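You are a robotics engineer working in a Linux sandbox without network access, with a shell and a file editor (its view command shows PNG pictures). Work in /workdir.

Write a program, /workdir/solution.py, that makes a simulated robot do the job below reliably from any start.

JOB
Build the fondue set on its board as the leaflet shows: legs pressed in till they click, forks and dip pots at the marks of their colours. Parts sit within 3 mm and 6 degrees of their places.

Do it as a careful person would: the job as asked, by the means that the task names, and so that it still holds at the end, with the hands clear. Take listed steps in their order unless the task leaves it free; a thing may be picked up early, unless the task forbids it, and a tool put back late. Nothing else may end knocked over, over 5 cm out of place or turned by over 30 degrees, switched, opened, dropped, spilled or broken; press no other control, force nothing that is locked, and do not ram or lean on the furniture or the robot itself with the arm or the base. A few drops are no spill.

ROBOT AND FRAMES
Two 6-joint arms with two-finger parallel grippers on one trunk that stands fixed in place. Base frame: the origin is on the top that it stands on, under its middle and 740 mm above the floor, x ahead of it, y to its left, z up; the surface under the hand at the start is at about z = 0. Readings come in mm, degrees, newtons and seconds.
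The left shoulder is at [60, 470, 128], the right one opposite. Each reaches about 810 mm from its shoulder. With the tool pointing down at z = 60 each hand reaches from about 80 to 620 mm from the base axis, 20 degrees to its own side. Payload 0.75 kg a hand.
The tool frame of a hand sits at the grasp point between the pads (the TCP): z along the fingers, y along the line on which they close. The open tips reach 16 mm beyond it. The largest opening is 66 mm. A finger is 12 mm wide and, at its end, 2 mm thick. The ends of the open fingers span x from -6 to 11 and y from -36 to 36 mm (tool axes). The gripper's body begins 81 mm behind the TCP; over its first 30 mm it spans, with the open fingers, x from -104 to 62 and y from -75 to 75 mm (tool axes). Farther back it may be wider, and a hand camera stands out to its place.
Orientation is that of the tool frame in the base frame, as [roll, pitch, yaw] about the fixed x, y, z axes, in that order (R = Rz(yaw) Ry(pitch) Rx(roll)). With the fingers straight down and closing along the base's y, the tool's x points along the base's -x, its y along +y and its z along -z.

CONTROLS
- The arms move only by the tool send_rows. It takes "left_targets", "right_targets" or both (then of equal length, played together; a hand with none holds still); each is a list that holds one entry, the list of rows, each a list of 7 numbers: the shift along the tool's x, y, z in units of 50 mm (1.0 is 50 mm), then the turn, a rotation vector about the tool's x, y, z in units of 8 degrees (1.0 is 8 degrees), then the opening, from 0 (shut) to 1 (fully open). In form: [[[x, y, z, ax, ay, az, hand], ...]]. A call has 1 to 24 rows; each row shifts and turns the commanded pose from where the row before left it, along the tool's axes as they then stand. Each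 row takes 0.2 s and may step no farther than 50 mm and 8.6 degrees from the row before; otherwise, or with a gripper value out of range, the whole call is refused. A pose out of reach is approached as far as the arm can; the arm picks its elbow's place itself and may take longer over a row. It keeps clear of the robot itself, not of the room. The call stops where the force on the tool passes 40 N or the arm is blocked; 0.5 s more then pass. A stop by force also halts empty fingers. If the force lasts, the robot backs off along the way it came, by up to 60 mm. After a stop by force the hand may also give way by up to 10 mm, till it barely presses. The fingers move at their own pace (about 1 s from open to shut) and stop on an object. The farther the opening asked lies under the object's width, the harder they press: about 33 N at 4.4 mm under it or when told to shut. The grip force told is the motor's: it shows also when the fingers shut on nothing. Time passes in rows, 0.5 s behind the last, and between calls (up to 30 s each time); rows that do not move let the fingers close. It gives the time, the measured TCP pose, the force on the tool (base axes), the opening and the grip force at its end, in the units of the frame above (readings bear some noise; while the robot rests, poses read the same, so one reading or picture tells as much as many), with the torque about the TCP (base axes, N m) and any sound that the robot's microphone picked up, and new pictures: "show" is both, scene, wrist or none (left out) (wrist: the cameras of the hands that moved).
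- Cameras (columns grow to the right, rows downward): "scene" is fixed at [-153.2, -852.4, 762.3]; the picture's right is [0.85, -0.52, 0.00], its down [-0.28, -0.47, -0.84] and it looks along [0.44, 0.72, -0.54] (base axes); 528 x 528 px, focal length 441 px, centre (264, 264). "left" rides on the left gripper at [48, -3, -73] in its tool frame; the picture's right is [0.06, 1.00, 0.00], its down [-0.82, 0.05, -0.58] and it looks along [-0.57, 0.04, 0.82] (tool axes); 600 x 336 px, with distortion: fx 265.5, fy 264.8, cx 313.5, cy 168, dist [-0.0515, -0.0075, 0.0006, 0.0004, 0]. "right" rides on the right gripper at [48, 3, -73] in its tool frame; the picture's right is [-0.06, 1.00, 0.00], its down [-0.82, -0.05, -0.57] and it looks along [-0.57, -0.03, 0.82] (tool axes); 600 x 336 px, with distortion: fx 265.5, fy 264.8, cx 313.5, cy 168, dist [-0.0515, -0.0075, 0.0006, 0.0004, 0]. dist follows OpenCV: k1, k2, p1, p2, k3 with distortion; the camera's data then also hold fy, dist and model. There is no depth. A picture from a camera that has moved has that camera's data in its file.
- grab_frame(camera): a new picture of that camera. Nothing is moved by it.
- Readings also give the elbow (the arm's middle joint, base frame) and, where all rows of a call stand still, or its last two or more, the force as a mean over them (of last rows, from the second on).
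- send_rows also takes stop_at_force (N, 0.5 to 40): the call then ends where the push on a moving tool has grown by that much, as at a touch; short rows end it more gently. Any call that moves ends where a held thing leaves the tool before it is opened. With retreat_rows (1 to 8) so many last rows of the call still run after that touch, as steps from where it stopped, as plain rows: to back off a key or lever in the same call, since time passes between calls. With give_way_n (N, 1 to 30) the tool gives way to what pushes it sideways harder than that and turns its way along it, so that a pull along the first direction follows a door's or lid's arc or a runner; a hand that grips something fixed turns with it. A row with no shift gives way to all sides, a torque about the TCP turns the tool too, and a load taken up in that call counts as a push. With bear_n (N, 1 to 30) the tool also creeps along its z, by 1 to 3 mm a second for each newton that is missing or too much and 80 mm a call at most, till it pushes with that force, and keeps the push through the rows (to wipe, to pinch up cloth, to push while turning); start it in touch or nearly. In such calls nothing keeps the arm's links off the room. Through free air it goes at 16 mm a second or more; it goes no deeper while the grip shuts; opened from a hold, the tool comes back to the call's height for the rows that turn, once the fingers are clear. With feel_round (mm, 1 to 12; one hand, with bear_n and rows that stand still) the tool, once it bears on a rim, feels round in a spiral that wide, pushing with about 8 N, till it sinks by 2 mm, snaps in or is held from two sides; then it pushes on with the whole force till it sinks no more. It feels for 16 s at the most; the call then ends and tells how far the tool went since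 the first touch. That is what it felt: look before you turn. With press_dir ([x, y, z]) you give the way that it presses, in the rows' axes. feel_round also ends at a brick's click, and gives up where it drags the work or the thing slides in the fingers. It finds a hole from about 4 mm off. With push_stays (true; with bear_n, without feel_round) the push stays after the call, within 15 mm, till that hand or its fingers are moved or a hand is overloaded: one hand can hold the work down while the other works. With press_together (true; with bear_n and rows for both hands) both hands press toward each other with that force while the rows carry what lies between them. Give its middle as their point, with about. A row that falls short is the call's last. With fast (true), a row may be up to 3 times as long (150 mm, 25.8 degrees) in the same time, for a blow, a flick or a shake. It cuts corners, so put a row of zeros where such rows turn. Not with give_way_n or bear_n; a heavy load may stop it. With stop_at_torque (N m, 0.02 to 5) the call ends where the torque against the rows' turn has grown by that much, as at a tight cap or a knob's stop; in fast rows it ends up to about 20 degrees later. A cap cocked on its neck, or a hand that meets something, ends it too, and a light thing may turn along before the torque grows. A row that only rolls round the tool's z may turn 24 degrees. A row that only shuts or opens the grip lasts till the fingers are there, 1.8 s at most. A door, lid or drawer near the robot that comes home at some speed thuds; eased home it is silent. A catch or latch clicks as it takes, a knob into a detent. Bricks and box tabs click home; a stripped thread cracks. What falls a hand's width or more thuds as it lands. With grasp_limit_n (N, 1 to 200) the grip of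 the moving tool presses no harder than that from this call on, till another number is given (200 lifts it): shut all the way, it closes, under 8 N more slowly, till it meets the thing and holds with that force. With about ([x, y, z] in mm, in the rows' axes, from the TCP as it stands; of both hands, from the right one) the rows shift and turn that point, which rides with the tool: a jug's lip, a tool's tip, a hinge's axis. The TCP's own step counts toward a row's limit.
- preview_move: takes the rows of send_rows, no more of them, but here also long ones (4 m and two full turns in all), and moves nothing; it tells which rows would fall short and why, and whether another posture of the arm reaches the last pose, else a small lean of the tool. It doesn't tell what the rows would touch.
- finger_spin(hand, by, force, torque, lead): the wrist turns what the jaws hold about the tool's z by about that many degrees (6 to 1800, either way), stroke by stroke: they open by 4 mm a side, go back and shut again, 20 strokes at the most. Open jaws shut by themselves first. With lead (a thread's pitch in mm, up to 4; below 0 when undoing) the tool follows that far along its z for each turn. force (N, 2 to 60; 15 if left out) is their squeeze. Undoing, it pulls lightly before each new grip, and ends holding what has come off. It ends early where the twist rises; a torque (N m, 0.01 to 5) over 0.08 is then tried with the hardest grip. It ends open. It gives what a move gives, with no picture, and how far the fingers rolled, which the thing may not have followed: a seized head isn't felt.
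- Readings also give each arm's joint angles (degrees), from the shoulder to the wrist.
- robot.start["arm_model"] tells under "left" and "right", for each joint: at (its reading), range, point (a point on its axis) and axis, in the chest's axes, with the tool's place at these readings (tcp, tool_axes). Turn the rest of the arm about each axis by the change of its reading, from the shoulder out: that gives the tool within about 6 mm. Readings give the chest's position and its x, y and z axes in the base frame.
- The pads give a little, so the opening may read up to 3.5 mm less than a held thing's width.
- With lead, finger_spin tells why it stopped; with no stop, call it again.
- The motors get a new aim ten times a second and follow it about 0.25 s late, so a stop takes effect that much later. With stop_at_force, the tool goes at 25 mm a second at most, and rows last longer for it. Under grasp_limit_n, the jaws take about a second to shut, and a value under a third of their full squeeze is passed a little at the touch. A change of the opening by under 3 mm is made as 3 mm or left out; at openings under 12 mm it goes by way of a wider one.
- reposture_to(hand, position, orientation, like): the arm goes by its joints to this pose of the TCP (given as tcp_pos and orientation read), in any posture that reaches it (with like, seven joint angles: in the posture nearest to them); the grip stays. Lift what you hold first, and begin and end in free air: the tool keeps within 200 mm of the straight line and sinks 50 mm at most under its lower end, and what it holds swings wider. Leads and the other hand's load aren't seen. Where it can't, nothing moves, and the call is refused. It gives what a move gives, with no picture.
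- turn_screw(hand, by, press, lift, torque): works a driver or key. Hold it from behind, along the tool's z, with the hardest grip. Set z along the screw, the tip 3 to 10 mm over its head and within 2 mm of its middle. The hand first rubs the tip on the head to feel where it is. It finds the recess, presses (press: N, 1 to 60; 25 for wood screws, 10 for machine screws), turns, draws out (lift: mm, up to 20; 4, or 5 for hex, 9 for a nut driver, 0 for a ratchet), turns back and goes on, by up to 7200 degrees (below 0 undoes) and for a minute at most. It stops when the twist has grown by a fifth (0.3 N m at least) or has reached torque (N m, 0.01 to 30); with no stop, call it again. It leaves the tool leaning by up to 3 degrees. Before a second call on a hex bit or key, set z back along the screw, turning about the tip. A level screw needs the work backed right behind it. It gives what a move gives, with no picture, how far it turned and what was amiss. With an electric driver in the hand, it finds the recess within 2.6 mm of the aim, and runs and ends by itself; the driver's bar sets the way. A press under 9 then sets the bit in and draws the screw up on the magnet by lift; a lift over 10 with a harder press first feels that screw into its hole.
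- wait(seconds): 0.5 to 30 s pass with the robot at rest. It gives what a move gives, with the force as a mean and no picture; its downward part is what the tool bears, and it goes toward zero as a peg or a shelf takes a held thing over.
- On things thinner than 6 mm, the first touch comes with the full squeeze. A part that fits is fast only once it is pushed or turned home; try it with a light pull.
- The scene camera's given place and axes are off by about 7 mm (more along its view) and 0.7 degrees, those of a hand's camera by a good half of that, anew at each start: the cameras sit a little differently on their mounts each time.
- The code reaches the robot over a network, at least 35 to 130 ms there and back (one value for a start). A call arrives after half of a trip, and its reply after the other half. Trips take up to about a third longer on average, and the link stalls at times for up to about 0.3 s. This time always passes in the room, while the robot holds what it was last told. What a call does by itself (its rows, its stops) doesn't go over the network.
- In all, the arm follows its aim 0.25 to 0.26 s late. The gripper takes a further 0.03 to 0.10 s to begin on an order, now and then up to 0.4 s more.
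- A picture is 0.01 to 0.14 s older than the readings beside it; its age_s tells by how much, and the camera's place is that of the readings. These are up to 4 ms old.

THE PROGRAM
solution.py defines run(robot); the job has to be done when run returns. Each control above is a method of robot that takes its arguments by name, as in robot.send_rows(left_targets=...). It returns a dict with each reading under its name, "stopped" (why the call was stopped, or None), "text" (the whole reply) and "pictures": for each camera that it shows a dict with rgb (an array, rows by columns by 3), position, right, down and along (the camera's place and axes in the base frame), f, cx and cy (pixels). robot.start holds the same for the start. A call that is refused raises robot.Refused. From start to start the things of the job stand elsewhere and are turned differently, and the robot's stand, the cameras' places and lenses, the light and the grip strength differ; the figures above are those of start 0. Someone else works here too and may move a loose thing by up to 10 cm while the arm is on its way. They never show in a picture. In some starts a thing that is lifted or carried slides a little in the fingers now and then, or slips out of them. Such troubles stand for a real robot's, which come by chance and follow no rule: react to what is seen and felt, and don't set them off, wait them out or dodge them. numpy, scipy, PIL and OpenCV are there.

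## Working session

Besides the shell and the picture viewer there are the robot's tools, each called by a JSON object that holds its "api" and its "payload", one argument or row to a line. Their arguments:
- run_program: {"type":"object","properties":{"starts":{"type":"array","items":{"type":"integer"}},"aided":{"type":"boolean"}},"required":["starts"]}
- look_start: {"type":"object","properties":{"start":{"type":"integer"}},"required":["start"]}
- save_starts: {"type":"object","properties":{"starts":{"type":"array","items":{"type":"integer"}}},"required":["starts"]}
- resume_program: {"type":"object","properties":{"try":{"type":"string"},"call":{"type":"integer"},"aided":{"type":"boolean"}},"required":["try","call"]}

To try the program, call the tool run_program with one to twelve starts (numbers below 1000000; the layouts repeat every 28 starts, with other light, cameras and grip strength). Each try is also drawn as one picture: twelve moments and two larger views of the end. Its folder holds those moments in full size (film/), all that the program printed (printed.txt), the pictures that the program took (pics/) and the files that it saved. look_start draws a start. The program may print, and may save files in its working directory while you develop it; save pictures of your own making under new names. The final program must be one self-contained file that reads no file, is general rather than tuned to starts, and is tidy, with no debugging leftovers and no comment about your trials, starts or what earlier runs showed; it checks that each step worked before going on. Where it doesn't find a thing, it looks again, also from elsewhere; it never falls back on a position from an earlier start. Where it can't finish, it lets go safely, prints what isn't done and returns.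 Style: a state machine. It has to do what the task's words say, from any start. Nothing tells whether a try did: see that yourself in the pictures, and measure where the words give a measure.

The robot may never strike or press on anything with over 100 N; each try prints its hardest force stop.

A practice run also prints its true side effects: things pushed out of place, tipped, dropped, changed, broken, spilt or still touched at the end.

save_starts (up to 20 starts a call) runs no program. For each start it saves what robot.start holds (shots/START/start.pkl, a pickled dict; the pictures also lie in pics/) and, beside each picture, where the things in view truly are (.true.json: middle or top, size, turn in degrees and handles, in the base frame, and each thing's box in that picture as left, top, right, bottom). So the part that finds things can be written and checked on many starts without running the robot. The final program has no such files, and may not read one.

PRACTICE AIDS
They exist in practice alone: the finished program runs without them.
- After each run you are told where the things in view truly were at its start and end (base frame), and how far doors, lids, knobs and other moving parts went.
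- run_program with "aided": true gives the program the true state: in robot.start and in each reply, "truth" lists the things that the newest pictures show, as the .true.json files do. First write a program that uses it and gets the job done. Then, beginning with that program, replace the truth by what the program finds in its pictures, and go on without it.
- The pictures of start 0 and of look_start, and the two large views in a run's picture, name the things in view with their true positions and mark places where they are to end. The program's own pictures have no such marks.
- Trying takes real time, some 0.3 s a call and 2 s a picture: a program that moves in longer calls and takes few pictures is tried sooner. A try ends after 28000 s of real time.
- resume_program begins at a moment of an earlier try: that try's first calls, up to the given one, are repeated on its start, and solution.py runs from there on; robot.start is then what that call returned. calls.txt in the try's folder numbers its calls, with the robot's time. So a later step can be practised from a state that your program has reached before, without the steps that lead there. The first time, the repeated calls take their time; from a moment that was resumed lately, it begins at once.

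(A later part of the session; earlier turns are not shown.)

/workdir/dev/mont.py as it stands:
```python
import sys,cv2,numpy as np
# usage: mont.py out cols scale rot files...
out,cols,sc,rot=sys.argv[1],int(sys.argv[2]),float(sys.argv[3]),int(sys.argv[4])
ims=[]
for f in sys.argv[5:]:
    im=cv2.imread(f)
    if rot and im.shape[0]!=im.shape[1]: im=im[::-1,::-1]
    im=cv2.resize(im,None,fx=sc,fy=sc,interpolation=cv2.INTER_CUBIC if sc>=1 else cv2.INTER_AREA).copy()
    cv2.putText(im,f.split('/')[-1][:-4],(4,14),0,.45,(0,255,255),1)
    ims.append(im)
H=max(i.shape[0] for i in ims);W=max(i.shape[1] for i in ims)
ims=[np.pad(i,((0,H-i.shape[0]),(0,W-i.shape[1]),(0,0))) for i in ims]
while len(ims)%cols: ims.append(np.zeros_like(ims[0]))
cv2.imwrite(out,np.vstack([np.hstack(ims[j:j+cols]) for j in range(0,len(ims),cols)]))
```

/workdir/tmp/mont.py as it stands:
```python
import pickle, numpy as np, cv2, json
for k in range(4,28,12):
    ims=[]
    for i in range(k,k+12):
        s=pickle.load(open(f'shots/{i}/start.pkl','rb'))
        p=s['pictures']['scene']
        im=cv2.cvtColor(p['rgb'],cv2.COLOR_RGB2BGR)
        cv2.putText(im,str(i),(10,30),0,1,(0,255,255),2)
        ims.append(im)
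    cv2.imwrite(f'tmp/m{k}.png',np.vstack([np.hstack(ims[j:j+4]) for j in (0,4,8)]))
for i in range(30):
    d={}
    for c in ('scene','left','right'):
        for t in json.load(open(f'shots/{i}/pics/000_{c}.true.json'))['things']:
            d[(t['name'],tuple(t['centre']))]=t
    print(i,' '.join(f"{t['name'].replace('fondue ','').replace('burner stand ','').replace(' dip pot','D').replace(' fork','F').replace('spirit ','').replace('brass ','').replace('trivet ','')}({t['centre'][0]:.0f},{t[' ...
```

View /workdir/tmp/a.png

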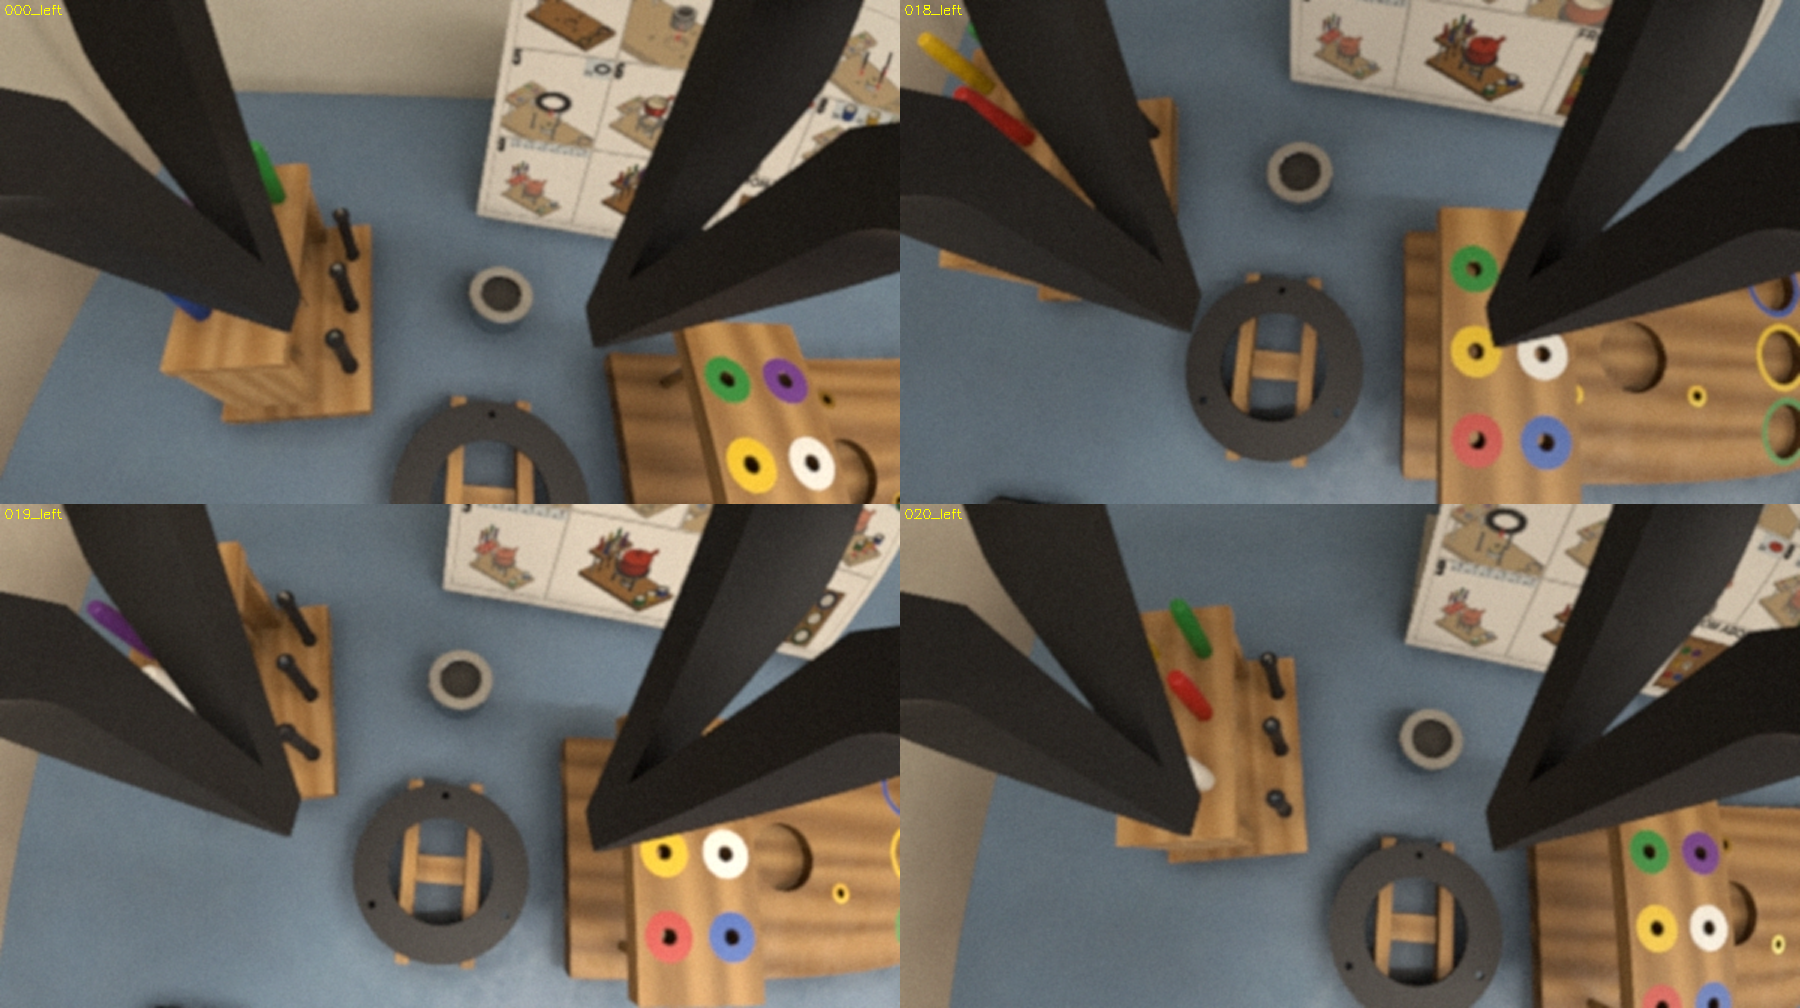

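View /workdir/runs/004_start9/film.png

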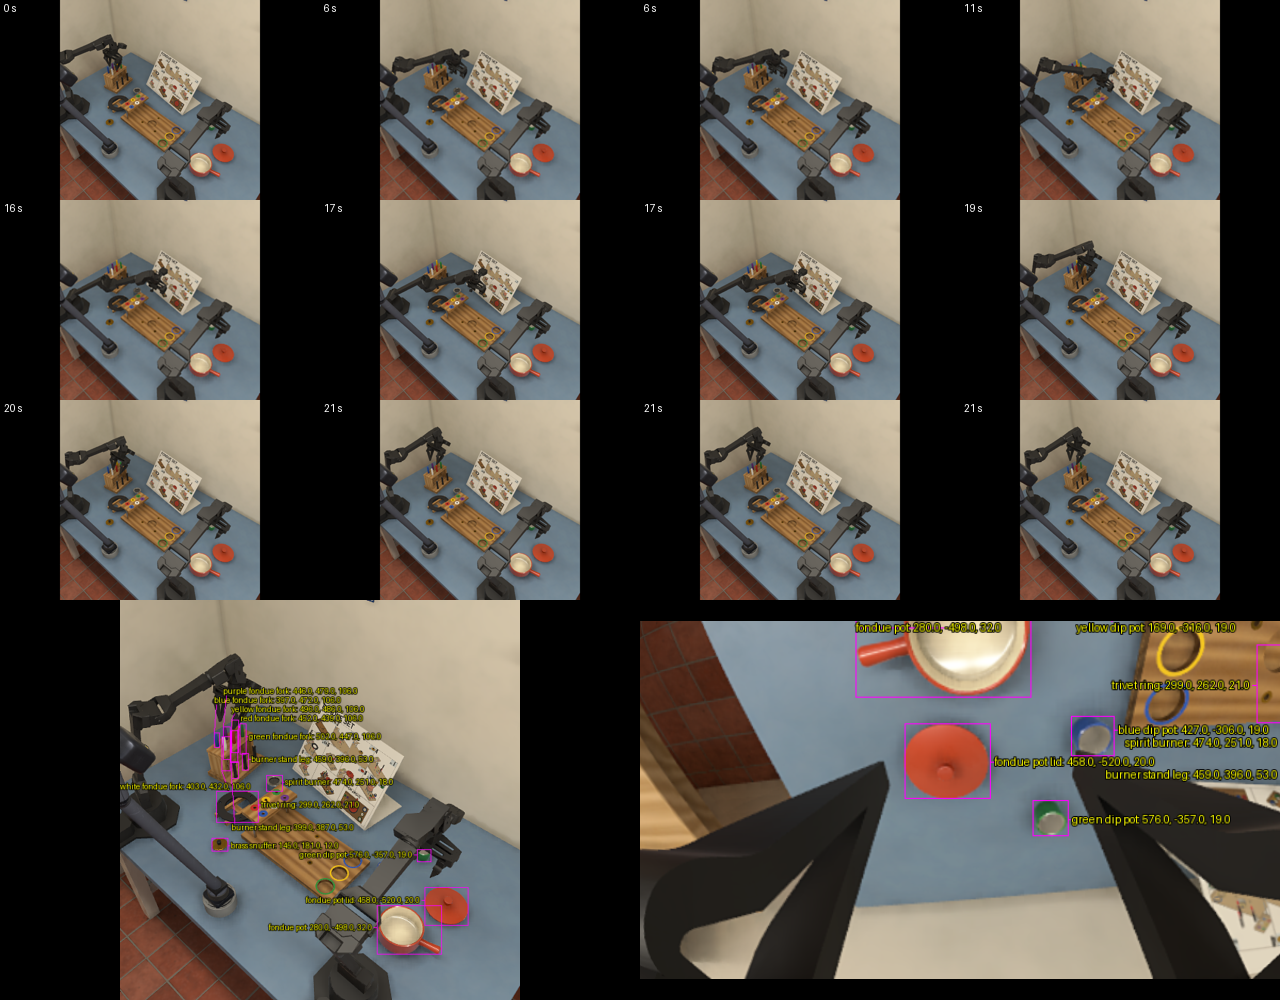

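```bash
cd /workdir
cat > dev/kin.py <<'E'
import numpy as np
from scipy.spatial.transform import Rotation as Rot
def rpy(o): return Rot.from_euler('xyz',o,degrees=True).as_matrix()
def Rz(a):
    c,s=np.cos(a),np.sin(a);return np.array([[c,-s,0],[s,c,0],[0,0,1.]])
def Ry(a):
    c,s=np.cos(a),np.sin(a);return np.array([[c,0,s],[0,1.,0],[-s,0,c]])
def Rx(a):
    c,s=np.cos(a),np.sin(a);return np.array([[1.,0,0],[0,c,-s],[0,s,c]])
SH={'left':np.array([60,470,128.]),'right':np.array([60,-470,128.])}
UP=np.array([59.55,0,300.]);FORE=300.;HAND=199.7
def qread(r,side):
    q=np.radians(np.array(r[side+'_joint angles'])[[0,1,3,4,5,6]])
    return q*np.array([-1,1,1,-1,1,-1]) if side=='left' else q
def fk(side,q,jac=False):
    A=Rz(q[0]);B=A@Ry(q[1]);C=B@Ry(q[2]);D=C@Rz(q[3]);E=D@Ry(q[4]);F=E@Rz(q[5])
    s=SH[side];e=s+B@UP;w=e+C[:,2]*FORE;p=w+F[:,2]*HAND
    if not jac: return p,F
    ax=[A[:,2],A[:,1],A[:,1],C[:,2],D[:,1],F[:,2]];pt=[s,s,e,w,w,w]
    J=np.array([np.r_[np.cross(a,p-o),a] for a,o in zip(ax,pt)]).T
    return p,F,J
def ik(side,p,R):
    w=p-R[:,2]*HAND-SH[side];q0=np.arctan2(w[1],w[0]);r=np.hypot(w[0],w[1]);d=np.linalg.norm(w)
    L=np.linalg.norm(UP);b=np.arctan2(UP[0],UP[2])
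    c=(d*d-L*L-FORE**2)/(2*L*FORE)
    if abs(c)>1: return None
    e=np.arccos(c);q1=np.arctan2(r,w[2])-np.arctan2(FORE*np.sin(e),L+FORE*np.cos(e))-b;q2=e+b
    M=(Rz(q0)@Ry(q1+q2)).T@R
    return np.array([q0,q1,q2,np.arctan2(M[1,2],M[0,2]),np.arccos(np.clip(M[2,2],-1,1)),np.arctan2(M[2,1],-M[2,0])])
LO=np.radians([-170,-100,22,-170,12,-168]);HI=np.radians([170,68,170,170,123,168])
def ok(side,p,R):
    q=ik(side,p,R);return q is not None and (q>LO).all() and (q<HI).all()
def tool(head,lean=0,spin=0):
    return Rz(np.radians(head))@Ry(np.radians(180-lean))@Rz(np.radians(spin))
E
cat > dev/base.py <<'E'
import cv2, pickle
class Arm:
    def __init__(s,robot,side):
        s.robot=robot;s.side=side;s.r=robot.start;s.grip=1.0
        s.cp,s.cR=s.pose()
        s.log=[]
    def pose(s):
        return np.array(s.r[s.side+'_tcp_pos'],float),rpy(s.r[s.side+'_orientation'])
    def rows(s,p0,R0,p,R,grip,step=40,n=None):
        rv=Rot.from_matrix(R0.T@R).as_rotvec()
        if n is None: n=int(max(1,np.ceil(np.linalg.norm(p-p0)/step),np.ceil(np.degrees(np.linalg.norm(rv))/8)))
        out=[];Rc=R0
        for i in range(n):
            out.append([*(Rc.T@(p-p0)/n/50),*(np.degrees(rv)/n/8),grip]);Rc=Rc@Rot.from_rotvec(rv/n).as_matrix()
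        return [[float(x) for x in r] for r in out]
    def send(s,rows,**k):
        s.r=s.robot.send_rows(**{s.side+'_targets':[rows]},**k)
        s.log.append(dict(rows=rows,k=k,r=s.r,cp=s.cp,cR=s.cR,side=s.side));return s.r
    def path_ok(s,p,R):
        rv=Rot.from_matrix(s.cR.T@R).as_rotvec();q0=None
        for t in np.linspace(0.05,1,20):
            a=(s.cp+(p-s.cp)*t,s.cR@Rot.from_rotvec(rv*t).as_matrix())
            if not ok(s.side,*a): return False
            q=ik(s.side,*a)
            if q0 is not None and abs(q-q0).max()>.6: return False
            q0=q
        return True
    def go(s,p,R,grip=None,step=40,n=None,still=1,**k):
        if grip is not None: s.grip=grip
        p=np.array(p,float)
        rows=s.rows(s.cp,s.cR,p,R,s.grip,step,n)+[[0,0,0,0,0,0,s.grip]]*still
        s.cp,s.cR=p,R
        while len(rows)>24:
            s.send(rows[:24]);s.log.pop();rows=rows[24:]
        r=s.send(rows,**k)
        q,Q=s.pose()
        print(s.side,'t',r['t'],'want',p.round(1),'err',(q-p).round(1),'rot',np.degrees(Rot.from_matrix(Q@R.T).as_rotvec()).round(2),'F',r[s.side+'_force'],r['stopped'],[l for l in r['text'].split('\n') if not l.startswith(('left_','right_','chest','t:','left joints','right joints'))])
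        return r
E
cat > dev/e2.py <<'E'
def run(robot):
    rng=np.random.default_rng(1)
    T={t['name']:np.array(t['centre']) for t in robot.start['truth']}
    c=np.array([295,T['trivet ring'][1]-310,20.])
    logs=[]
    for side in ('left','right'):
        A=Arm(robot,side);A.r=robot.start
        home=np.array([300,470 if side=='left' else -470,300.])
        A.go(A.cp*[1,1,0]+[0,0,290],A.cR)
        if side=='left':
            B=Arm(robot,'right');B.go([300,-470,300],tool(0))
        else: A=B
        n=0
        for i in range(20000):
            aim=c+[rng.uniform(-30,30),rng.uniform(-100,130),0]
            p=np.array([rng.uniform(170,420),c[1]+rng.uniform(-330,330),rng.uniform(170,310)])
            if side=='left' and p[1]>c[1]+300: continue
            d=aim-p;head=np.degrees(np.arctan2(d[1],d[0]))+rng.uniform(-25,25)
            lean=rng.uniform(-20,30)
            R=tool(head,lean)
            cam=p+R@[48,0,-73];v=R.T@(aim-cam);ang=np.degrees(np.arctan2(-v[0],v[2]))
            if not 12<ang<36: continue
            if not A.path_ok(p,R): continue
            A.go(p,R,still=2,show='wrist');n+=1
            if n%8==0:
                for j in range(8):
                    d=np.zeros(3);d[(n//8)%3]=1.0 if j<4 else -1.5
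                    A.go(A.cp+d,R,still=1,show='wrist' if j in(3,7) else 'none')
            if n>=32: break
        A.go(A.cp*[1,1,0]+[0,0,260],A.cR)
        logs+=A.log
        robot.reposture_to(hand=side,position=list(home),orientation=[180,0,180])
    pickle.dump(logs,open('log.pkl','wb'))
E
cat > tmp/t.py <<'E'
import sys;sys.path.insert(0,'dev')
from kin import *
import pickle
L=pickle.load(open('runs/004_start9/log.pkl','rb'))
for rows,k,r in L[2::2]:
  for s in ('left','right'):
    q=qread(r,s);p,R=fk(s,q);P=np.array(r[s+'_tcp_pos']);Q=rpy(r[s+'_orientation'])
    print(s,(p-P).round(1),np.degrees(Rot.from_matrix(R@Q.T).as_rotvec()).round(2),np.degrees(ik(s,P,Q)-q).round(2))
print(tool(0).round(2))
E
python3 tmp/t.py; cat dev/kin.py dev/base.py dev/e2.py > solution.py
```

```text
left [ 0.  -0.   0.1] [-0.06  0.08  0.03] [-0.06 -0.04  0.06  0.09 -0.06 -0.01]
right [-0.   0.1 -0.2] [0.01 0.1  0.07] [-0.02 -0.05  0.   -0.01 -0.05  0.05]
left [0.1 0.2 0. ] [-0.02  0.11  0.01] [-0.07 -0.03  0.08  0.11 -0.09 -0.05]
right [0.1 0.1 0.3] [0.01 0.   0.07] [-0.02 -0.03  0.09 -0.01 -0.05  0.05]
left [ 0.3  0.2 -0.4] [0.07 0.11 0.04] [-0.06 -0.11  0.1   0.04 -0.11 -0.03]
right [0.1 0.1 0.2] [0.01 0.   0.07] [-0.02 -0.03  0.06 -0.01 -0.04  0.05]
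left [-0.4 -0.6 -0.1] [-0.02  0.1  -0.06] [ 0.04 -0.05  0.09  0.11 -0.07 -0.08]
right [-0.   0.1  0.2] [0.01 0.   0.07] [-0.02 -0.01  0.05 -0.01 -0.04  0.05]
left [-0.1 -0.3 -0.2] [-0.06  0.03 -0.1 ] [ 0.    0.01 -0.05  0.08  0.1  -0.07]
right [-0.   0.1  0.2] [0.01 0.1  0.07] [-0.02 -0.07  0.1  -0.01 -0.13  0.05]
left [-0.   0.3  0.3] [0.06 0.07 0.02] [-0.02 -0.42  0.91  0.01 -0.55 -0.19]
right [-0.1  0.1  0.2] [0.01 0.1  0.07] [-0.02 -0.05  0.08 -0.01 -0.13  0.05]
left [ 0.2  0.  -0.3] [ 0.03  0.19 -0.12] [-0.04 -0.15  0.13  0.08 -0.17 -0.1 ]
right [-0.1  0.1  0.2] [0.01 0.1  0.07] [-0.02 -0.05  0.08 -0.01 -0.13  0.05]
left [-0.1  0.1  0.4] [-0.03  0.07 -0.03] [-0.03 -0.04  0.1   0.05 -0.13 -0.03]
right [-0.1  0.1  0.2] [0.01 0.1  0.07] [-0.02 -0.05  0.08 -0.01 -0.13  0.05]
[[-1.  0.  0.]
 [ 0.  1.  0.]
 [-0.  0. -1.]]
```

```bash
cd /workdir; python3 - <<'E'
s=open('dev/e2.py').read()
a=s.index("    for side in ('left','right'):");b=s.index("        n=0")
s=s[:a]+"""    arms={s:Arm(robot,s) for s in ('left','right')}
    arms['right'].go([300,-470,300],tool(0))
    for side in ('left','right'):
        A=arms[side]
        home=np.array([300,470 if side=='left' else -470,300.])
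        A.go(A.cp*[1,1,0]+[0,0,290],A.cR)
"""+s[b:]
open('dev/e2.py','w').write(s)
E
cat dev/kin.py dev/base.py dev/e2.py > solution.py
```

```text
(no output)
```

{"api": "run_program", "payload": {
  "starts": [3,10,23],
  "aided": true
}}

```text
start 3: the program ran to its end; ended at 237 s after 135 calls; force stops 0; side effects: none; picture: runs/005_start3/film.png
truly, at the start (base frame, mm): red fondue fork middle [352.0, 565.0, 106.0], turned -77.0 degrees; yellow fondue fork middle [392.0, 615.0, 106.0], turned -77.0 degrees; green fondue fork middle [401.0, 576.0, 106.0], turned -77.0 degrees; blue fondue fork middle [295.0, 593.0, 106.0], turned -77.0 degrees; white fondue fork middle [303.0, 554.0, 106.0], turned -77.0 degrees; purple fondue fork middle [343.0, 604.0, 106.0], turned -77.0 degrees; trivet ring middle [301.0, 354.0, 21.0], turned -99.0 degrees; spirit burner middle [518.0, 425.0, 18.0], turned -83.0 degrees; brass snuffer middle [518.0, 192.0, 12.0], turned 18.0 degrees; fondue pot middle [254.0, -467.0, 32.0], turned -4.0 degrees; fondue pot lid middle [432.0, -352.0, 20.0], turned -2.0 degrees; green dip pot middle [474.0, -223.0, 19.0], turned -112.0 degrees; yellow dip pot middle [100.0, -270.0, 19.0], turned 40.0 degrees; blue dip pot middle [380.0, -214.0, 19.0], turned 165.0 degrees; burner stand leg middle [303.0, 509.0, 53.0], turned -77.0 degrees; burner stand leg middle [362.0, 522.0, 53.0], turned -77.0 degrees
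truly, at the end (base frame, mm): red fondue fork middle [352.0, 565.0, 106.0], turned -77.0 degrees; yellow fondue fork middle [392.0, 615.0, 106.0], turned -77.0 degrees; green fondue fork middle [401.0, 576.0, 106.0], turned -77.0 degrees; blue fondue fork middle [295.0, 593.0, 106.0], turned -77.0 degrees; white fondue fork middle [303.0, 554.0, 106.0], turned -77.0 degrees; purple fondue fork middle [343.0, 604.0, 106.0], turned -77.0 degrees; trivet ring middle [301.0, 354.0, 21.0], turned -99.0 degrees; spirit burner middle [518.0, 425.0, 18.0], turned -83.0 degrees; brass snuffer middle [518.0, 192.0, 12.0], turned 18.0 degrees; fondue pot middle [254.0, -467.0, 32.0], turned -4.0 degrees; fondue pot lid middle [432.0, -352.0, 20.0], turned -2.0 degrees; green dip pot middle [474.0, -223.0, 19.0], turned -112.0 degrees; yellow dip pot middle [100.0, -270.0, 19.0], turned 40.0 degrees; blue dip pot middle [380.0, -214.0, 19.0], turned 165.0 degrees; burner stand leg middle [303.0, 509.0, 53.0], turned -77.0 degrees; burner stand leg middle [362.0, 522.0, 53.0], turned -77.0 degrees
.8 want [323.8  11.3 217.5] err [-0.9  0.1 -5.6] rot [-1.06 -0.3  -0.01] F [-12.7, -19.6, -9.4] None []
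right t 202.8 want [322.3  11.3 217.5] err [ 0.6  0.1 -5.5] rot [-1.06 -0.3  -0.11] F [-1.9, -2.4, -0.1] None []
right t 203.7 want [320.8  11.3 217.5] err [ 2.1  0.1 -5.7] rot [-1.06 -0.3  -0.11] F [2.4, 5.3, 4.8] None []
right t 204.7 want [319.3  11.3 217.5] err [ 3.1  0.6 -7.1] rot [-1.18 -0.23  0.01] F [5.3, 8.1, 6.3] None []
right t 205.6 want [317.8  11.3 217.5] err [  3.    0.8 -11.2] rot [-1.41 -0.07 -0.04] F [8.3, 11.9, 7.9] None []
right t 211.0 want [ 360.9 -120.2  206.7] err [  2.2   2.9 -13.6] rot [-1.65  0.69 -0.15] F [11.2, 10.5, 3.8] None []
right t 213.4 want [ 196.7 -117.4  176.8] err [ 3.4  1.3 -9.1] rot [-1.34 -0.14  0.29] F [4.6, 10.6, 0.7] None []
right t 215.9 want [ 299.8 -202.6  170.7] err [-2.1 -1.9 -2. ] rot [-0.96 -0.4  -0.03] F [-7.6, -3.9, -2.6] None []
right t 218.1 want [ 183.4 -155.8  179.1] err [ 1.8  0.2 -6.5] rot [-1.42 -0.41  0.02] F [3.6, 9.4, 3.4] None []
right t 219.9 want [247.9 -39.1 266.3] err [-0.4 -0.2 -4.8] rot [-1.3  -0.43 -0.2 ] F [-7.3, -14.6, -9.3] None []
right t 222.2 want [ 190.8 -276.5  253.1] err [ 0.8  1.7 -1.7] rot [-0.75 -0.65  0.12] F [3.3, 7.5, 5.4] None []
right t 223.8 want [ 249.9 -208.2  298.1] err [-2.5 -1.1 -3.9] rot [-0.99 -0.23  0.14] F [-5.4, -4.2, -7.3] None []
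right t 226.2 want [197.3  42.4 244. ] err [-0.2 -1.4 -6.4] rot [-1.23 -0.47  0.02] F [-3.1, -21.1, -10.4] None []
right t 227.1 want [197.3  43.4 244. ] err [-0.1 -1.2 -6.6] rot [-1.23 -0.46 -0.08] F [-2.8, -21.1, -10.5] None []
right t 228.1 want [197.3  44.4 244. ] err [-0.1 -0.9 -6.4] rot [-1.1  -0.52 -0.15] F [-3.0, -21.9, -10.3] None []
right t 229.0 want [197.3  45.4 244. ] err [ 0.4 -0.6 -6.6] rot [-1.14 -0.43 -0.15] F [-3.0, -21.6, -10.1] None []
right t 230.0 want [197.3  46.4 244. ] err [ 0.3 -0.6 -6.8] rot [-1.14 -0.43 -0.25] F [-2.1, -14.2, -5.5] None []
right t 230.9 want [197.3  44.9 244. ] err [ 0.2  1.1 -8.9] rot [-1.35 -0.41 -0.22] F [2.5, 11.4, 7.6] None []
right t 231.9 want [197.3  43.4 244. ] err [  0.1   2.4 -11.6] rot [-1.56 -0.39 -0.09] F [1.4, 12.4, 6.2] None []
right t 232.9 want [197.3  41.9 244. ] err [  0.    2.9 -15.6] rot [-2.07 -0.39 -0.06] F [2.4, 17.7, 8.6] None []
right t 233.8 want [197.3  40.4 244. ] err [ -0.2   3.8 -19.6] rot [-2.54 -0.27  0.01] F [2.9, 21.6, 8.0] None []
right t 234.8 want [197.3  40.4 260. ] err [ -0.6   0.9 -14.6] rot [-1.9  -0.31 -0.29] F [-2.1, -15.5, -10.0] None []

start 10: the program ran to its end; ended at 225 s after 135 calls; force stops 0; side effects: none; picture: runs/005_start10/film.png
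truly, at the start (base frame, mm): red fondue fork middle [393.0, 426.0, 106.0], turned -92.0 degrees; green fondue fork middle [443.0, 424.0, 106.0], turned -92.0 degrees; blue fondue fork middle [345.0, 468.0, 106.0], turned -92.0 degrees; white fondue fork middle [343.0, 428.0, 106.0], turned -92.0 degrees; purple fondue fork middle [395.0, 466.0, 106.0], turned -92.0 degrees; trivet ring middle [162.0, 258.0, 21.0], turned -101.0 degrees; spirit burner middle [284.0, 593.0, 18.0], turned -76.0 degrees; brass snuffer middle [429.0, 283.0, 12.0], turned -39.0 degrees; fondue pot middle [298.0, -533.0, 32.0], turned -108.0 degrees; fondue pot lid middle [586.0, -435.0, 20.0], turned 49.0 degrees; green dip pot middle [448.0, -314.0, 19.0], turned -103.0 degrees; yellow dip pot middle [86.0, -210.0, 19.0], turned -163.0 degrees; blue dip pot middle [319.0, -362.0, 19.0], turned -89.0 degrees; burner stand leg middle [331.0, 384.0, 53.0], turned -92.0 degrees; burner stand leg middle [391.0, 382.0, 53.0], turned -92.0 degrees; burner stand leg middle [451.0, 379.0, 53.0], turned -92.0 degrees
truly, at the end (base frame, mm): red fondue fork middle [393.0, 426.0, 106.0], turned -92.0 degrees; yellow fondue fork middle [445.0, 464.0, 106.0], turned -92.0 degrees; green fondue fork middle [443.0, 424.0, 106.0], turned -92.0 degrees; blue fondue fork middle [345.0, 468.0, 106.0], turned -92.0 degrees; white fondue fork middle [343.0, 428.0, 106.0], turned -92.0 degrees; purple fondue fork middle [395.0, 466.0, 106.0], turned -92.0 degrees; trivet ring middle [162.0, 258.0, 21.0], turned -101.0 degrees; spirit burner middle [284.0, 593.0, 18.0], turned -76.0 degrees; brass snuffer middle [429.0, 283.0, 12.0], turned -39.0 degrees; fondue pot middle [298.0, -533.0, 32.0],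 turned -108.0 degrees; fondue pot lid middle [586.0, -435.0, 20.0], turned 49.0 degrees; green dip pot middle [448.0, -314.0, 19.0], turned -103.0 degrees; yellow dip pot middle [86.0, -210.0, 19.0], turned -163.0 degrees; blue dip pot middle [319.0, -362.0, 19.0], turned -89.0 degrees; burner stand leg middle [331.0, 384.0, 53.0], turned -92.0 degrees; burner stand leg middle [391.0, 382.0, 53.0], turned -92.0 degrees
t t 189.5 want [ 256.7 -243.4  288.6] err [-0.2  1.4 -5.5] rot [-0.98  0.07 -0.07] F [-2.2, -1.5, -4.1] None []
right t 190.5 want [ 255.2 -243.4  288.6] err [ 1.4  1.4 -5.3] rot [-0.98  0.07 -0.07] F [0.2, -0.2, -3.6] None []
right t 191.5 want [ 253.7 -243.4  288.6] err [ 2.2  2.  -5.3] rot [-0.98  0.07  0.13] F [1.8, 0.9, -1.1] None []
right t 192.4 want [ 252.2 -243.4  288.6] err [ 3.   2.7 -5. ] rot [-0.98  0.07  0.13] F [4.8, 3.2, 1.8] None []
right t 193.4 want [ 250.7 -243.4  288.6] err [ 3.5  3.1 -5. ] rot [-0.98  0.07  0.03] F [6.7, 5.1, 3.8] None []
right t 195.3 want [ 349.4 -106.8  241.2] err [ 0.8 -1.4 -2.3] rot [-0.46 -0.36 -0.29] F [-9.4, -11.4, -7.4] None []
right t 197.5 want [ 298.7 -162.4  293.4] err [ 3.8  5.  -8.8] rot [-1.21  0.46  0.15] F [7.7, 9.6, 4.3] None []
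right t 199.0 want [ 203.  -180.7  227.1] err [ 1.5  1.5 -6.1] rot [-1.41 -0.18  0.13] F [6.3, 7.8, 3.5] None []
right t 202.8 want [202.8 -96.7 278.6] err [-0.   0.  -2.6] rot [-0.59 -0.81  0.25] F [-4.3, -7.4, -5.1] None []
right t 207.8 want [ 325.  -186.3  288.2] err [ 3.1  3.8 -9.7] rot [-1.46  0.7  -0.16] F [8.1, 8.0, 5.6] None []
right t 209.3 want [316.7 -98.1 242.5] err [ 0.8 -3.  -1.9] rot [-1.14 -0.2  -0.66] F [-7.1, -10.7, -5.6] None []
right t 212.3 want [ 292.6 -169.1  179.7] err [ 2.2  1.  -7.4] rot [-1.12  0.49  0.04] F [7.2, 7.2, 1.4] None []
right t 214.0 want [ 181.7 -224.8  229. ] err [ 2.4  3.5 -2.9] rot [-0.73 -0.17 -0.34] F [5.0, 7.5, 3.3] None []
right t 215.0 want [ 181.7 -223.8  229. ] err [ 1.5  2.9 -3. ] rot [-0.82 -0.14 -0.34] F [4.7, 5.9, 1.4] None []
right t 216.0 want [ 181.7 -222.8  229. ] err [ 0.9  1.9 -3. ] rot [-0.82 -0.14 -0.34] F [3.2, 3.7, 2.1] None []
right t 217.0 want [ 181.7 -221.8  229. ] err [ 0.8  1.  -2.9] rot [-0.82 -0.14 -0.34] F [1.5, -0.5, -3.5] None []
right t 217.9 want [ 181.7 -220.8  229. ] err [-0.4  0.7 -3. ] rot [-0.82 -0.14 -0.34] F [0.2, -1.2, -1.9] None []
right t 218.9 want [ 181.7 -222.3  229. ] err [-0.4  2.2 -3. ] rot [-0.82 -0.14 -0.34] F [-0.4, 1.4, 0.7] None []
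right t 219.8 want [ 181.7 -223.8  229. ] err [ 0.5  3.  -3. ] rot [-0.85 -0.23 -0.48] F [2.3, 6.9, 3.0] None []
right t 220.8 want [ 181.7 -225.3  229. ] err [ 0.7  4.1 -3.2] rot [-0.85 -0.23 -0.48] F [3.1, 9.4, 2.6] None []
right t 221.7 want [ 181.7 -226.8  229. ] err [ 0.7  3.1 -2.4] rot [-0.85 -0.23 -0.48] F [2.2, 7.3, 2.9] None []
right t 222.7 want [ 181.7 -226.8  260. ] err [-0.8  1.4 -6.7] rot [-1.28  0.08 -0.2 ] F [0.2, -1.0, -5.3] None []

start 23: the program ran to its end; ended at 241 s after 135 calls; force stops 0; side effects: none; picture: runs/005_start23/film.png
truly, at the start (base frame, mm): red fondue fork middle [322.0, 548.0, 106.0], turned -96.0 degrees; yellow fondue fork middle [376.0, 582.0, 106.0], turned -96.0 degrees; green fondue fork middle [371.0, 542.0, 106.0], turned -96.0 degrees; blue fondue fork middle [276.0, 593.0, 106.0], turned -96.0 degrees; white fondue fork middle [272.0, 553.0, 106.0], turned -96.0 degrees; purple fondue fork middle [326.0, 587.0, 106.0], turned -96.0 degrees; trivet ring middle [294.0, 346.0, 21.0], turned -88.0 degrees; spirit burner middle [593.0, 397.0, 18.0], turned 95.0 degrees; brass snuffer middle [520.0, 313.0, 12.0], turned -99.0 degrees; fondue pot middle [257.0, -391.0, 32.0], turned -159.0 degrees; fondue pot lid middle [625.0, -407.0, 20.0], turned -80.0 degrees; green dip pot middle [482.0, -304.0, 19.0], turned 100.0 degrees; yellow dip pot middle [147.0, -173.0, 19.0], turned -96.0 degrees; blue dip pot middle [403.0, -229.0, 19.0], turned -158.0 degrees; burner stand leg middle [257.0, 510.0, 53.0], turned -96.0 degrees; burner stand leg middle [317.0, 504.0, 53.0], turned -96.0 degrees
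truly, at the end (base frame, mm): red fondue fork middle [322.0, 548.0, 106.0], turned -96.0 degrees; yellow fondue fork middle [376.0, 582.0, 106.0], turned -96.0 degrees; green fondue fork middle [371.0, 542.0, 106.0], turned -96.0 degrees; blue fondue fork middle [276.0, 593.0, 106.0], turned -96.0 degrees; white fondue fork middle [272.0, 553.0, 106.0], turned -96.0 degrees; purple fondue fork middle [326.0, 587.0, 106.0], turned -96.0 degrees; trivet ring middle [294.0, 346.0, 21.0], turned -88.0 degrees; spirit burner middle [593.0, 397.0, 18.0], turned 95.0 degrees; brass snuffer middle [520.0, 313.0, 12.0], turned -99.0 degrees; fondue pot middle [257.0, -391.0, 32.0], turned -159.0 degrees; fondue pot lid middle [625.0, -407.0, 20.0], turned -80.0 degrees; green dip pot middle [482.0, -304.0, 19.0], turned 100.0 degrees; yellow dip pot middle [147.0, -173.0, 19.0], turned -96.0 degrees; blue dip pot middle [403.0, -229.0, 19.0], turned -158.0 degrees; burner stand leg middle [257.0, 510.0, 53.0], turned -96.0 degrees; burner stand leg middle [317.0, 504.0, 53.0], turned -96.0 degrees
 [196.3 -35.  251. ] err [ -1.1   3.2 -16. ] rot [-2.34  0.14 -0.19] F [-0.1, 4.2, -1.3] None []
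right t 204.0 want [194.8 -35.  251. ] err [  0.8   3.4 -15.9] rot [-2.33  0.04 -0.19] F [1.2, 3.5, -2.8] None []
right t 205.0 want [193.3 -35.  251. ] err [  1.8   3.5 -15.7] rot [-2.23  0.06 -0.29] F [4.1, 14.0, 5.6] None []
right t 206.0 want [191.8 -35.  251. ] err [  2.3   3.6 -15.8] rot [-2.23  0.06 -0.19] F [3.8, 13.2, 4.2] None []
right t 206.9 want [190.3 -35.  251. ] err [  2.3   3.7 -15.9] rot [-2.33  0.04 -0.19] F [4.6, 16.5, 7.1] None []
right t 210.3 want [319.8   3.3 217.5] err [-0.6 -1.5 -4.4] rot [-1.16 -0.32  0.29] F [-4.3, -5.7, -1.8] None []
right t 215.7 want [ 360.9 -128.2  206.7] err [  2.6   1.7 -12. ] rot [-1.56  0.69 -0.04] F [7.1, 7.2, -0.2] None []
right t 218.1 want [ 196.7 -125.4  176.8] err [ 3.1  1.6 -7.5] rot [-1.32 -0.42 -0.04] F [4.1, 8.4, 1.6] None []
right t 220.7 want [ 299.8 -210.6  170.7] err [-2.1 -4.1 -2. ] rot [-0.74 -0.42 -0.18] F [-8.4, -3.9, -3.6] None []
right t 222.8 want [403.2 -96.7 245.5] err [ 4.2 -1.5 -4.8] rot [-0.83 -0.28 -0.3 ] F [-15.9, -13.4, -10.1] None []
right t 225.8 want [ 183.4 -163.8  179.1] err [ 0.3 -1.4 -5.2] rot [-1.78 -0.23 -0.08] F [4.4, 8.3, 2.7] None []
right t 228.1 want [364.7 -16.6 210.7] err [-0.1 -0.7 -5.4] rot [-0.8  -0.14  0.12] F [-13.0, -18.2, -9.2] None []
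right t 229.9 want [247.9 -47.1 266.3] err [  3.2   1.5 -16.3] rot [-2.47  0.53  0.02] F [8.1, 15.0, 7.8] None []
right t 230.9 want [247.9 -46.1 266.3] err [  2.6   0.8 -16. ] rot [-2.47  0.53  0.02] F [3.7, 5.6, 1.4] None []
right t 231.8 want [247.9 -45.1 266.3] err [  2.6  -0.1 -15.8] rot [-2.47  0.53  0.02] F [0.9, -0.1, -3.6] None []
right t 232.8 want [247.9 -44.1 266.3] err [  1.7  -0.4 -15.2] rot [-2.38  0.51  0.02] F [-1.8, -4.3, -7.1] None []
right t 233.8 want [247.9 -43.1 266.3] err [  1.9  -0.5 -13. ] rot [-2.02  0.3   0.  ] F [-1.9, -6.8, -7.5] None []
right t 234.8 want [247.9 -44.6 266.3] err [  1.8   1.1 -12.7] rot [-2.02  0.3   0.  ] F [0.6, 2.6, -1.2] None []
right t 235.8 want [247.9 -46.1 266.3] err [  1.7   2.5 -12.7] rot [-2.02  0.3   0.  ] F [5.2, 10.4, 4.9] None []
right t 236.7 want [247.9 -47.6 266.3] err [  1.6   3.6 -13.4] rot [-2.12  0.33  0.  ] F [5.2, 12.7, 6.2] None []
right t 237.8 want [247.9 -49.1 266.3] err [  1.1   4.3 -15.3] rot [-2.38  0.51  0.02] F [7.0, 14.9, 6.7] None []
right t 238.7 want [247.9 -49.1 260. ] err [  1.    3.8 -15.1] rot [-2.47  0.53  0.02] F [6.2, 14.6, 7.1] None []
```

```bash
cd /workdir; cat > tmp/t.py <<'E'
import sys;sys.path.insert(0,'dev')
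from kin import *
import pickle
np.set_printoptions(precision=2,suppress=True,linewidth=200)
L=pickle.load(open('runs/005_start3/log.pkl','rb'))
for side in ('left','right'):
  D=[];T=[]
  for i,e in enumerate(L):
    if e['side']!=side: continue
    r=e['r'];q=qread(r,side);P=np.array(r[side+'_tcp_pos']);Q=rpy(r[side+'_orientation'])
    qm=ik(side,P,Q);qc=ik(side,e['cp'],e['cR'])
    _,_,J=fk(side,q,True);J[:3]/=1000
    tau=J.T@np.r_[r[side+'_force'],r[side+'_ft_torque']]
    D.append(np.degrees(qc-qm));T.append(tau)
    if side=='left' and i<36: print(i,np.degrees(q).round(0),D[-1],tau,[l for l in r['text'].split('\n') if not l.startswith(('left_','right_','chest','t:','left joints','right joints'))])
  D=np.array(D);T=np.array(T)
  for j in range(6):
    c=np.polyfit(D[:,j],T[:,j],1);print(side,j,c,np.std(T[:,j]-np.polyval(c,D[:,j])),np.std(T[:,j]))
E
python3 tmp/t.py; P=runs/005_start3/pics; python3 dev/mont.py tmp/a.png 3 1 1 $(ls $P/*left.png | sed -n '2,7p') $(ls $P/*right.png | sed -n '2,7p')
```

```text
0 [-36. -14.  94.   0. 102. -36.] [ 0.12 -0.87  0.26 -0.22 -0.29 -0.03] [ 0.09 -0.07 -2.97  0.17 -1.48 -0.01] []
1 [-28. -44. 131. -13.  76.  40.] [-0.03 -0.25  0.07 -0.24 -0.    0.2 ] [ 0.45 -0.15 -2.54  0.1  -1.06  0.01] []
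2 [-68. -28. 116.   3.  73.  -8.] [ 0.41  0.79 -0.93 -0.54  0.24  0.43] [0.39 1.16 3.55 0.11 1.37 0.  ] []
3 [ -80.   38.   40.   18.  107. -104.] [ 0.3   0.18 -0.69 -0.57  0.46 -0.39] [ 1.1   2.41  4.73 -0.15  3.79  0.  ] []
4 [-23.  -8.  98. -22.  89.  86.] [ 0.07  0.73 -0.77 -0.12  0.37 -0.17] [-0.82  0.42  3.32  0.42  1.69  0.01] []
5 [-70.  33.  50.  -0.  98. -35.] [-0.1   0.12 -0.48 -0.3   0.25 -0.13] [0.31 2.07 4.92 0.15 3.56 0.03] []
6 [-61.   4.  88.   4.  85. -38.] [ 0.4  -1.75  0.34 -0.24 -0.03 -0.24] [-0.51  0.44 -2.96 -0.18 -2.3  -0.  ] []
7 [-31.  15.  67. -19. 101.  99.] [ 0.11  0.39 -0.39 -0.11  0.21 -0.06] [-1.46  1.31  4.03  0.21  2.32 -0.02] []
8 [-76.  32.  36.  -0. 112. -93.] [ 0.26  0.11 -0.46 -0.66  0.22 -0.24] [-0.33  2.51  4.64 -0.06  3.74  0.01] []
9 [-76.  32.  36.  -0. 112. -93.] [ 0.29 -0.32  0.27 -0.66 -0.08 -0.21] [ 0.3  -0.76 -0.24  0.2   0.22 -0.  ] []
10 [-76.  32.  36.  -0. 112. -93.] [ 0.31 -0.68  0.41 -0.64 -0.26 -0.18] [ 0.2  -1.63 -2.35  0.15 -1.58 -0.03] []
11 [-76.  32.  37.  -0. 112. -93.] [ 0.35 -1.18  0.16 -0.6  -0.21 -0.12] [-0.07 -2.34 -3.85  0.04 -2.8  -0.02] []
12 [-76.  32.  38.  -0. 112. -93.] [ 0.35 -1.56  0.47 -0.59 -0.34 -0.12] [-0.26 -1.91 -3.83 -0.02 -3.05  0.01] []
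13 [-76.  32.  38.  -0. 112. -93.] [ 0.29 -0.94 -0.51 -0.59  0.12 -0.18] [0.11 1.57 1.31 0.08 0.46 0.01] []
14 [-76.  32.  36.  -0. 112. -93.] [ 0.29 -0.2  -0.36 -0.64  0.12 -0.2 ] [ 0.06  2.53  4.21  0.1   3.18 -0.01] []
15 [-76.  32.  36.  -0. 112. -93.] [ 0.26  0.29 -0.77 -0.66  0.36 -0.25] [-0.24  2.6   4.67 -0.04  3.71 -0.03] []
16 [-76.  33.  34.  -0. 113. -93.] [ 0.21  0.31 -0.89 -0.67  0.44 -0.3 ] [-0.11  2.28  4.48  0.02  3.78 -0.01] []
17 [-70.  41.  26.  -4. 115. -60.] [ 0.35  0.04 -0.31 -0.52  0.21 -0.06] [-0.29 -0.99  0.13 -0.03  0.95 -0.04] []
18 [-23. -22. 116. -26.  83.  87.] [-0.07 -0.67  0.05 -0.    0.47 -0.45] [ 0.51 -0.14 -2.99 -0.52 -2.12 -0.04] []
19 [-77.  18.  76.   9.  81. -58.] [-0.02  0.32 -0.91 -0.27  0.34 -0.2 ] [ 0.73  1.6   4.3  -0.13  2.4   0.03] []
20 [-66.  16.  68.   0.  97.   7.] [ 0.34 -1.57 -0.61 -0.53  0.41  0.09] [-0.47  2.36  1.02 -0.14 -0.74 -0.02] []
21 [-38. -12. 114.  -6.  74.  51.] [ 0.1  -0.86 -0.06 -0.22  0.06 -0.12] [-0.06  0.11 -2.84 -0.14 -1.59  0.01] []
22 [-68.   1.  95.   4.  82. -60.] [ 0.23  0.35 -0.64 -0.51  0.21  0.27] [ 0.39  0.96  3.29 -0.04  1.49  0.02] []
23 [-73.  19.  66.   5.  93. -64.] [ 0.11  0.55 -1.12 -0.38  0.66 -0.11] [ 0.57  1.35  4.28 -0.    2.67  0.03] []
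24 [-65. -28. 107.   7.  90. -30.] [ 0.27 -0.74  0.27 -0.42  0.31  0.24] [-0.5   0.06 -2.65 -0.1  -2.12 -0.04] []
25 [-65. -28. 107.   7.  90. -30.] [ 0.24 -0.72  0.06 -0.39  0.41  0.34] [-0.52 -0.14 -2.48 -0.16 -1.85 -0.03] []
26 [-65. -28. 107.   7.  90. -30.] [ 0.37 -0.56 -0.25 -0.52  0.37  0.38] [-0.47  0.43 -1.25 -0.19 -1.43  0.01] []
27 [-65. -28. 107.   7.  90. -30.] [ 0.24 -0.59 -0.4  -0.39  0.39  0.27] [-0.66  0.85 -0.45 -0.44 -1.26 -0.05] []
28 [-65. -28. 107.   7.  90. -30.] [ 0.29 -0.54 -0.6  -0.44  0.39  0.33] [-0.16  1.07  1.06 -0.16 -0.44  0.01] []
29 [-65. -28. 107.   7.  90. -30.] [ 0.26 -0.51 -0.3  -0.43  0.07  0.27] [-0.25  0.74 -0.6  -0.11 -1.09 -0.01] []
30 [-65. -28. 107.   7.  90. -30.] [ 0.27 -0.54  0.03 -0.44 -0.23  0.24] [-0.15  0.01 -2.64  0.14 -1.36  0.03] []
31 [-65. -28. 108.   7.  90. -30.] [ 0.24 -0.6   0.08 -0.39 -0.08  0.22] [-0.1  -0.1  -2.75  0.16 -1.29 -0.02] []
32 [-65. -28. 108.   7.  90. -30.] [ 0.25 -0.57 -0.01 -0.41 -0.15  0.14] [-0.19  0.01 -2.78  0.13 -1.37  0.03] []
33 [-59.  15.  72.   5. 102.  26.] [ 0.16  0.13 -0.28 -0.3   0.08  0.3 ] [ 0.43  0.78  3.72 -0.06  2.16 -0.  ] []
34 [-63.  18.  72.   0.  89.  15.] [ 0.05  0.47  0.03 -0.7  -0.03 -0.3 ] [ 0.05 -1.72 -1.39  0.15  0.05  0.03] []
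35 [-55.  16.  79.  -4.  80.  34.] [ 0.37 -1.77  0.41 -0.83 -0.28  0.49] [-0.16 -0.31 -4.03 -0.16 -2.72 -0.02] []
left 0 [-0.59 -0.  ] 0.41049415858354 0.42259532000472855
left 1 [0.46 0.72] 1.1196101568601655 1.1619915872255362
left 2 [-5.79 -0.34] 1.7375433146236046 3.020831593091115
left 3 [-0.03 -0.  ] 0.19144491963382484 0.19160558669285058
left 4 [ 4.17 -0.19] 1.6992693862888089 1.9937441467127908
left 5 [-0.03  0.  ] 0.024638196567507997 0.025891868123077852
right 0 [-0.57 -0.1 ] 0.6057456396405629 0.6216958658216437
right 1 [1.63 1.96] 1.4465488291345308 1.8197478156709848
right 2 [-5.67  0.57] 3.1482619864420096 4.189143976302742
right 3 [-0.03  0.04] 0.2120763898963055 0.2122085131133884
right 4 [0.33 0.34] 2.9498338901249372 2.9513297725960634
right 5 [-0.03 -0.01] 0.022045521957949718 0.023756087834936906
```

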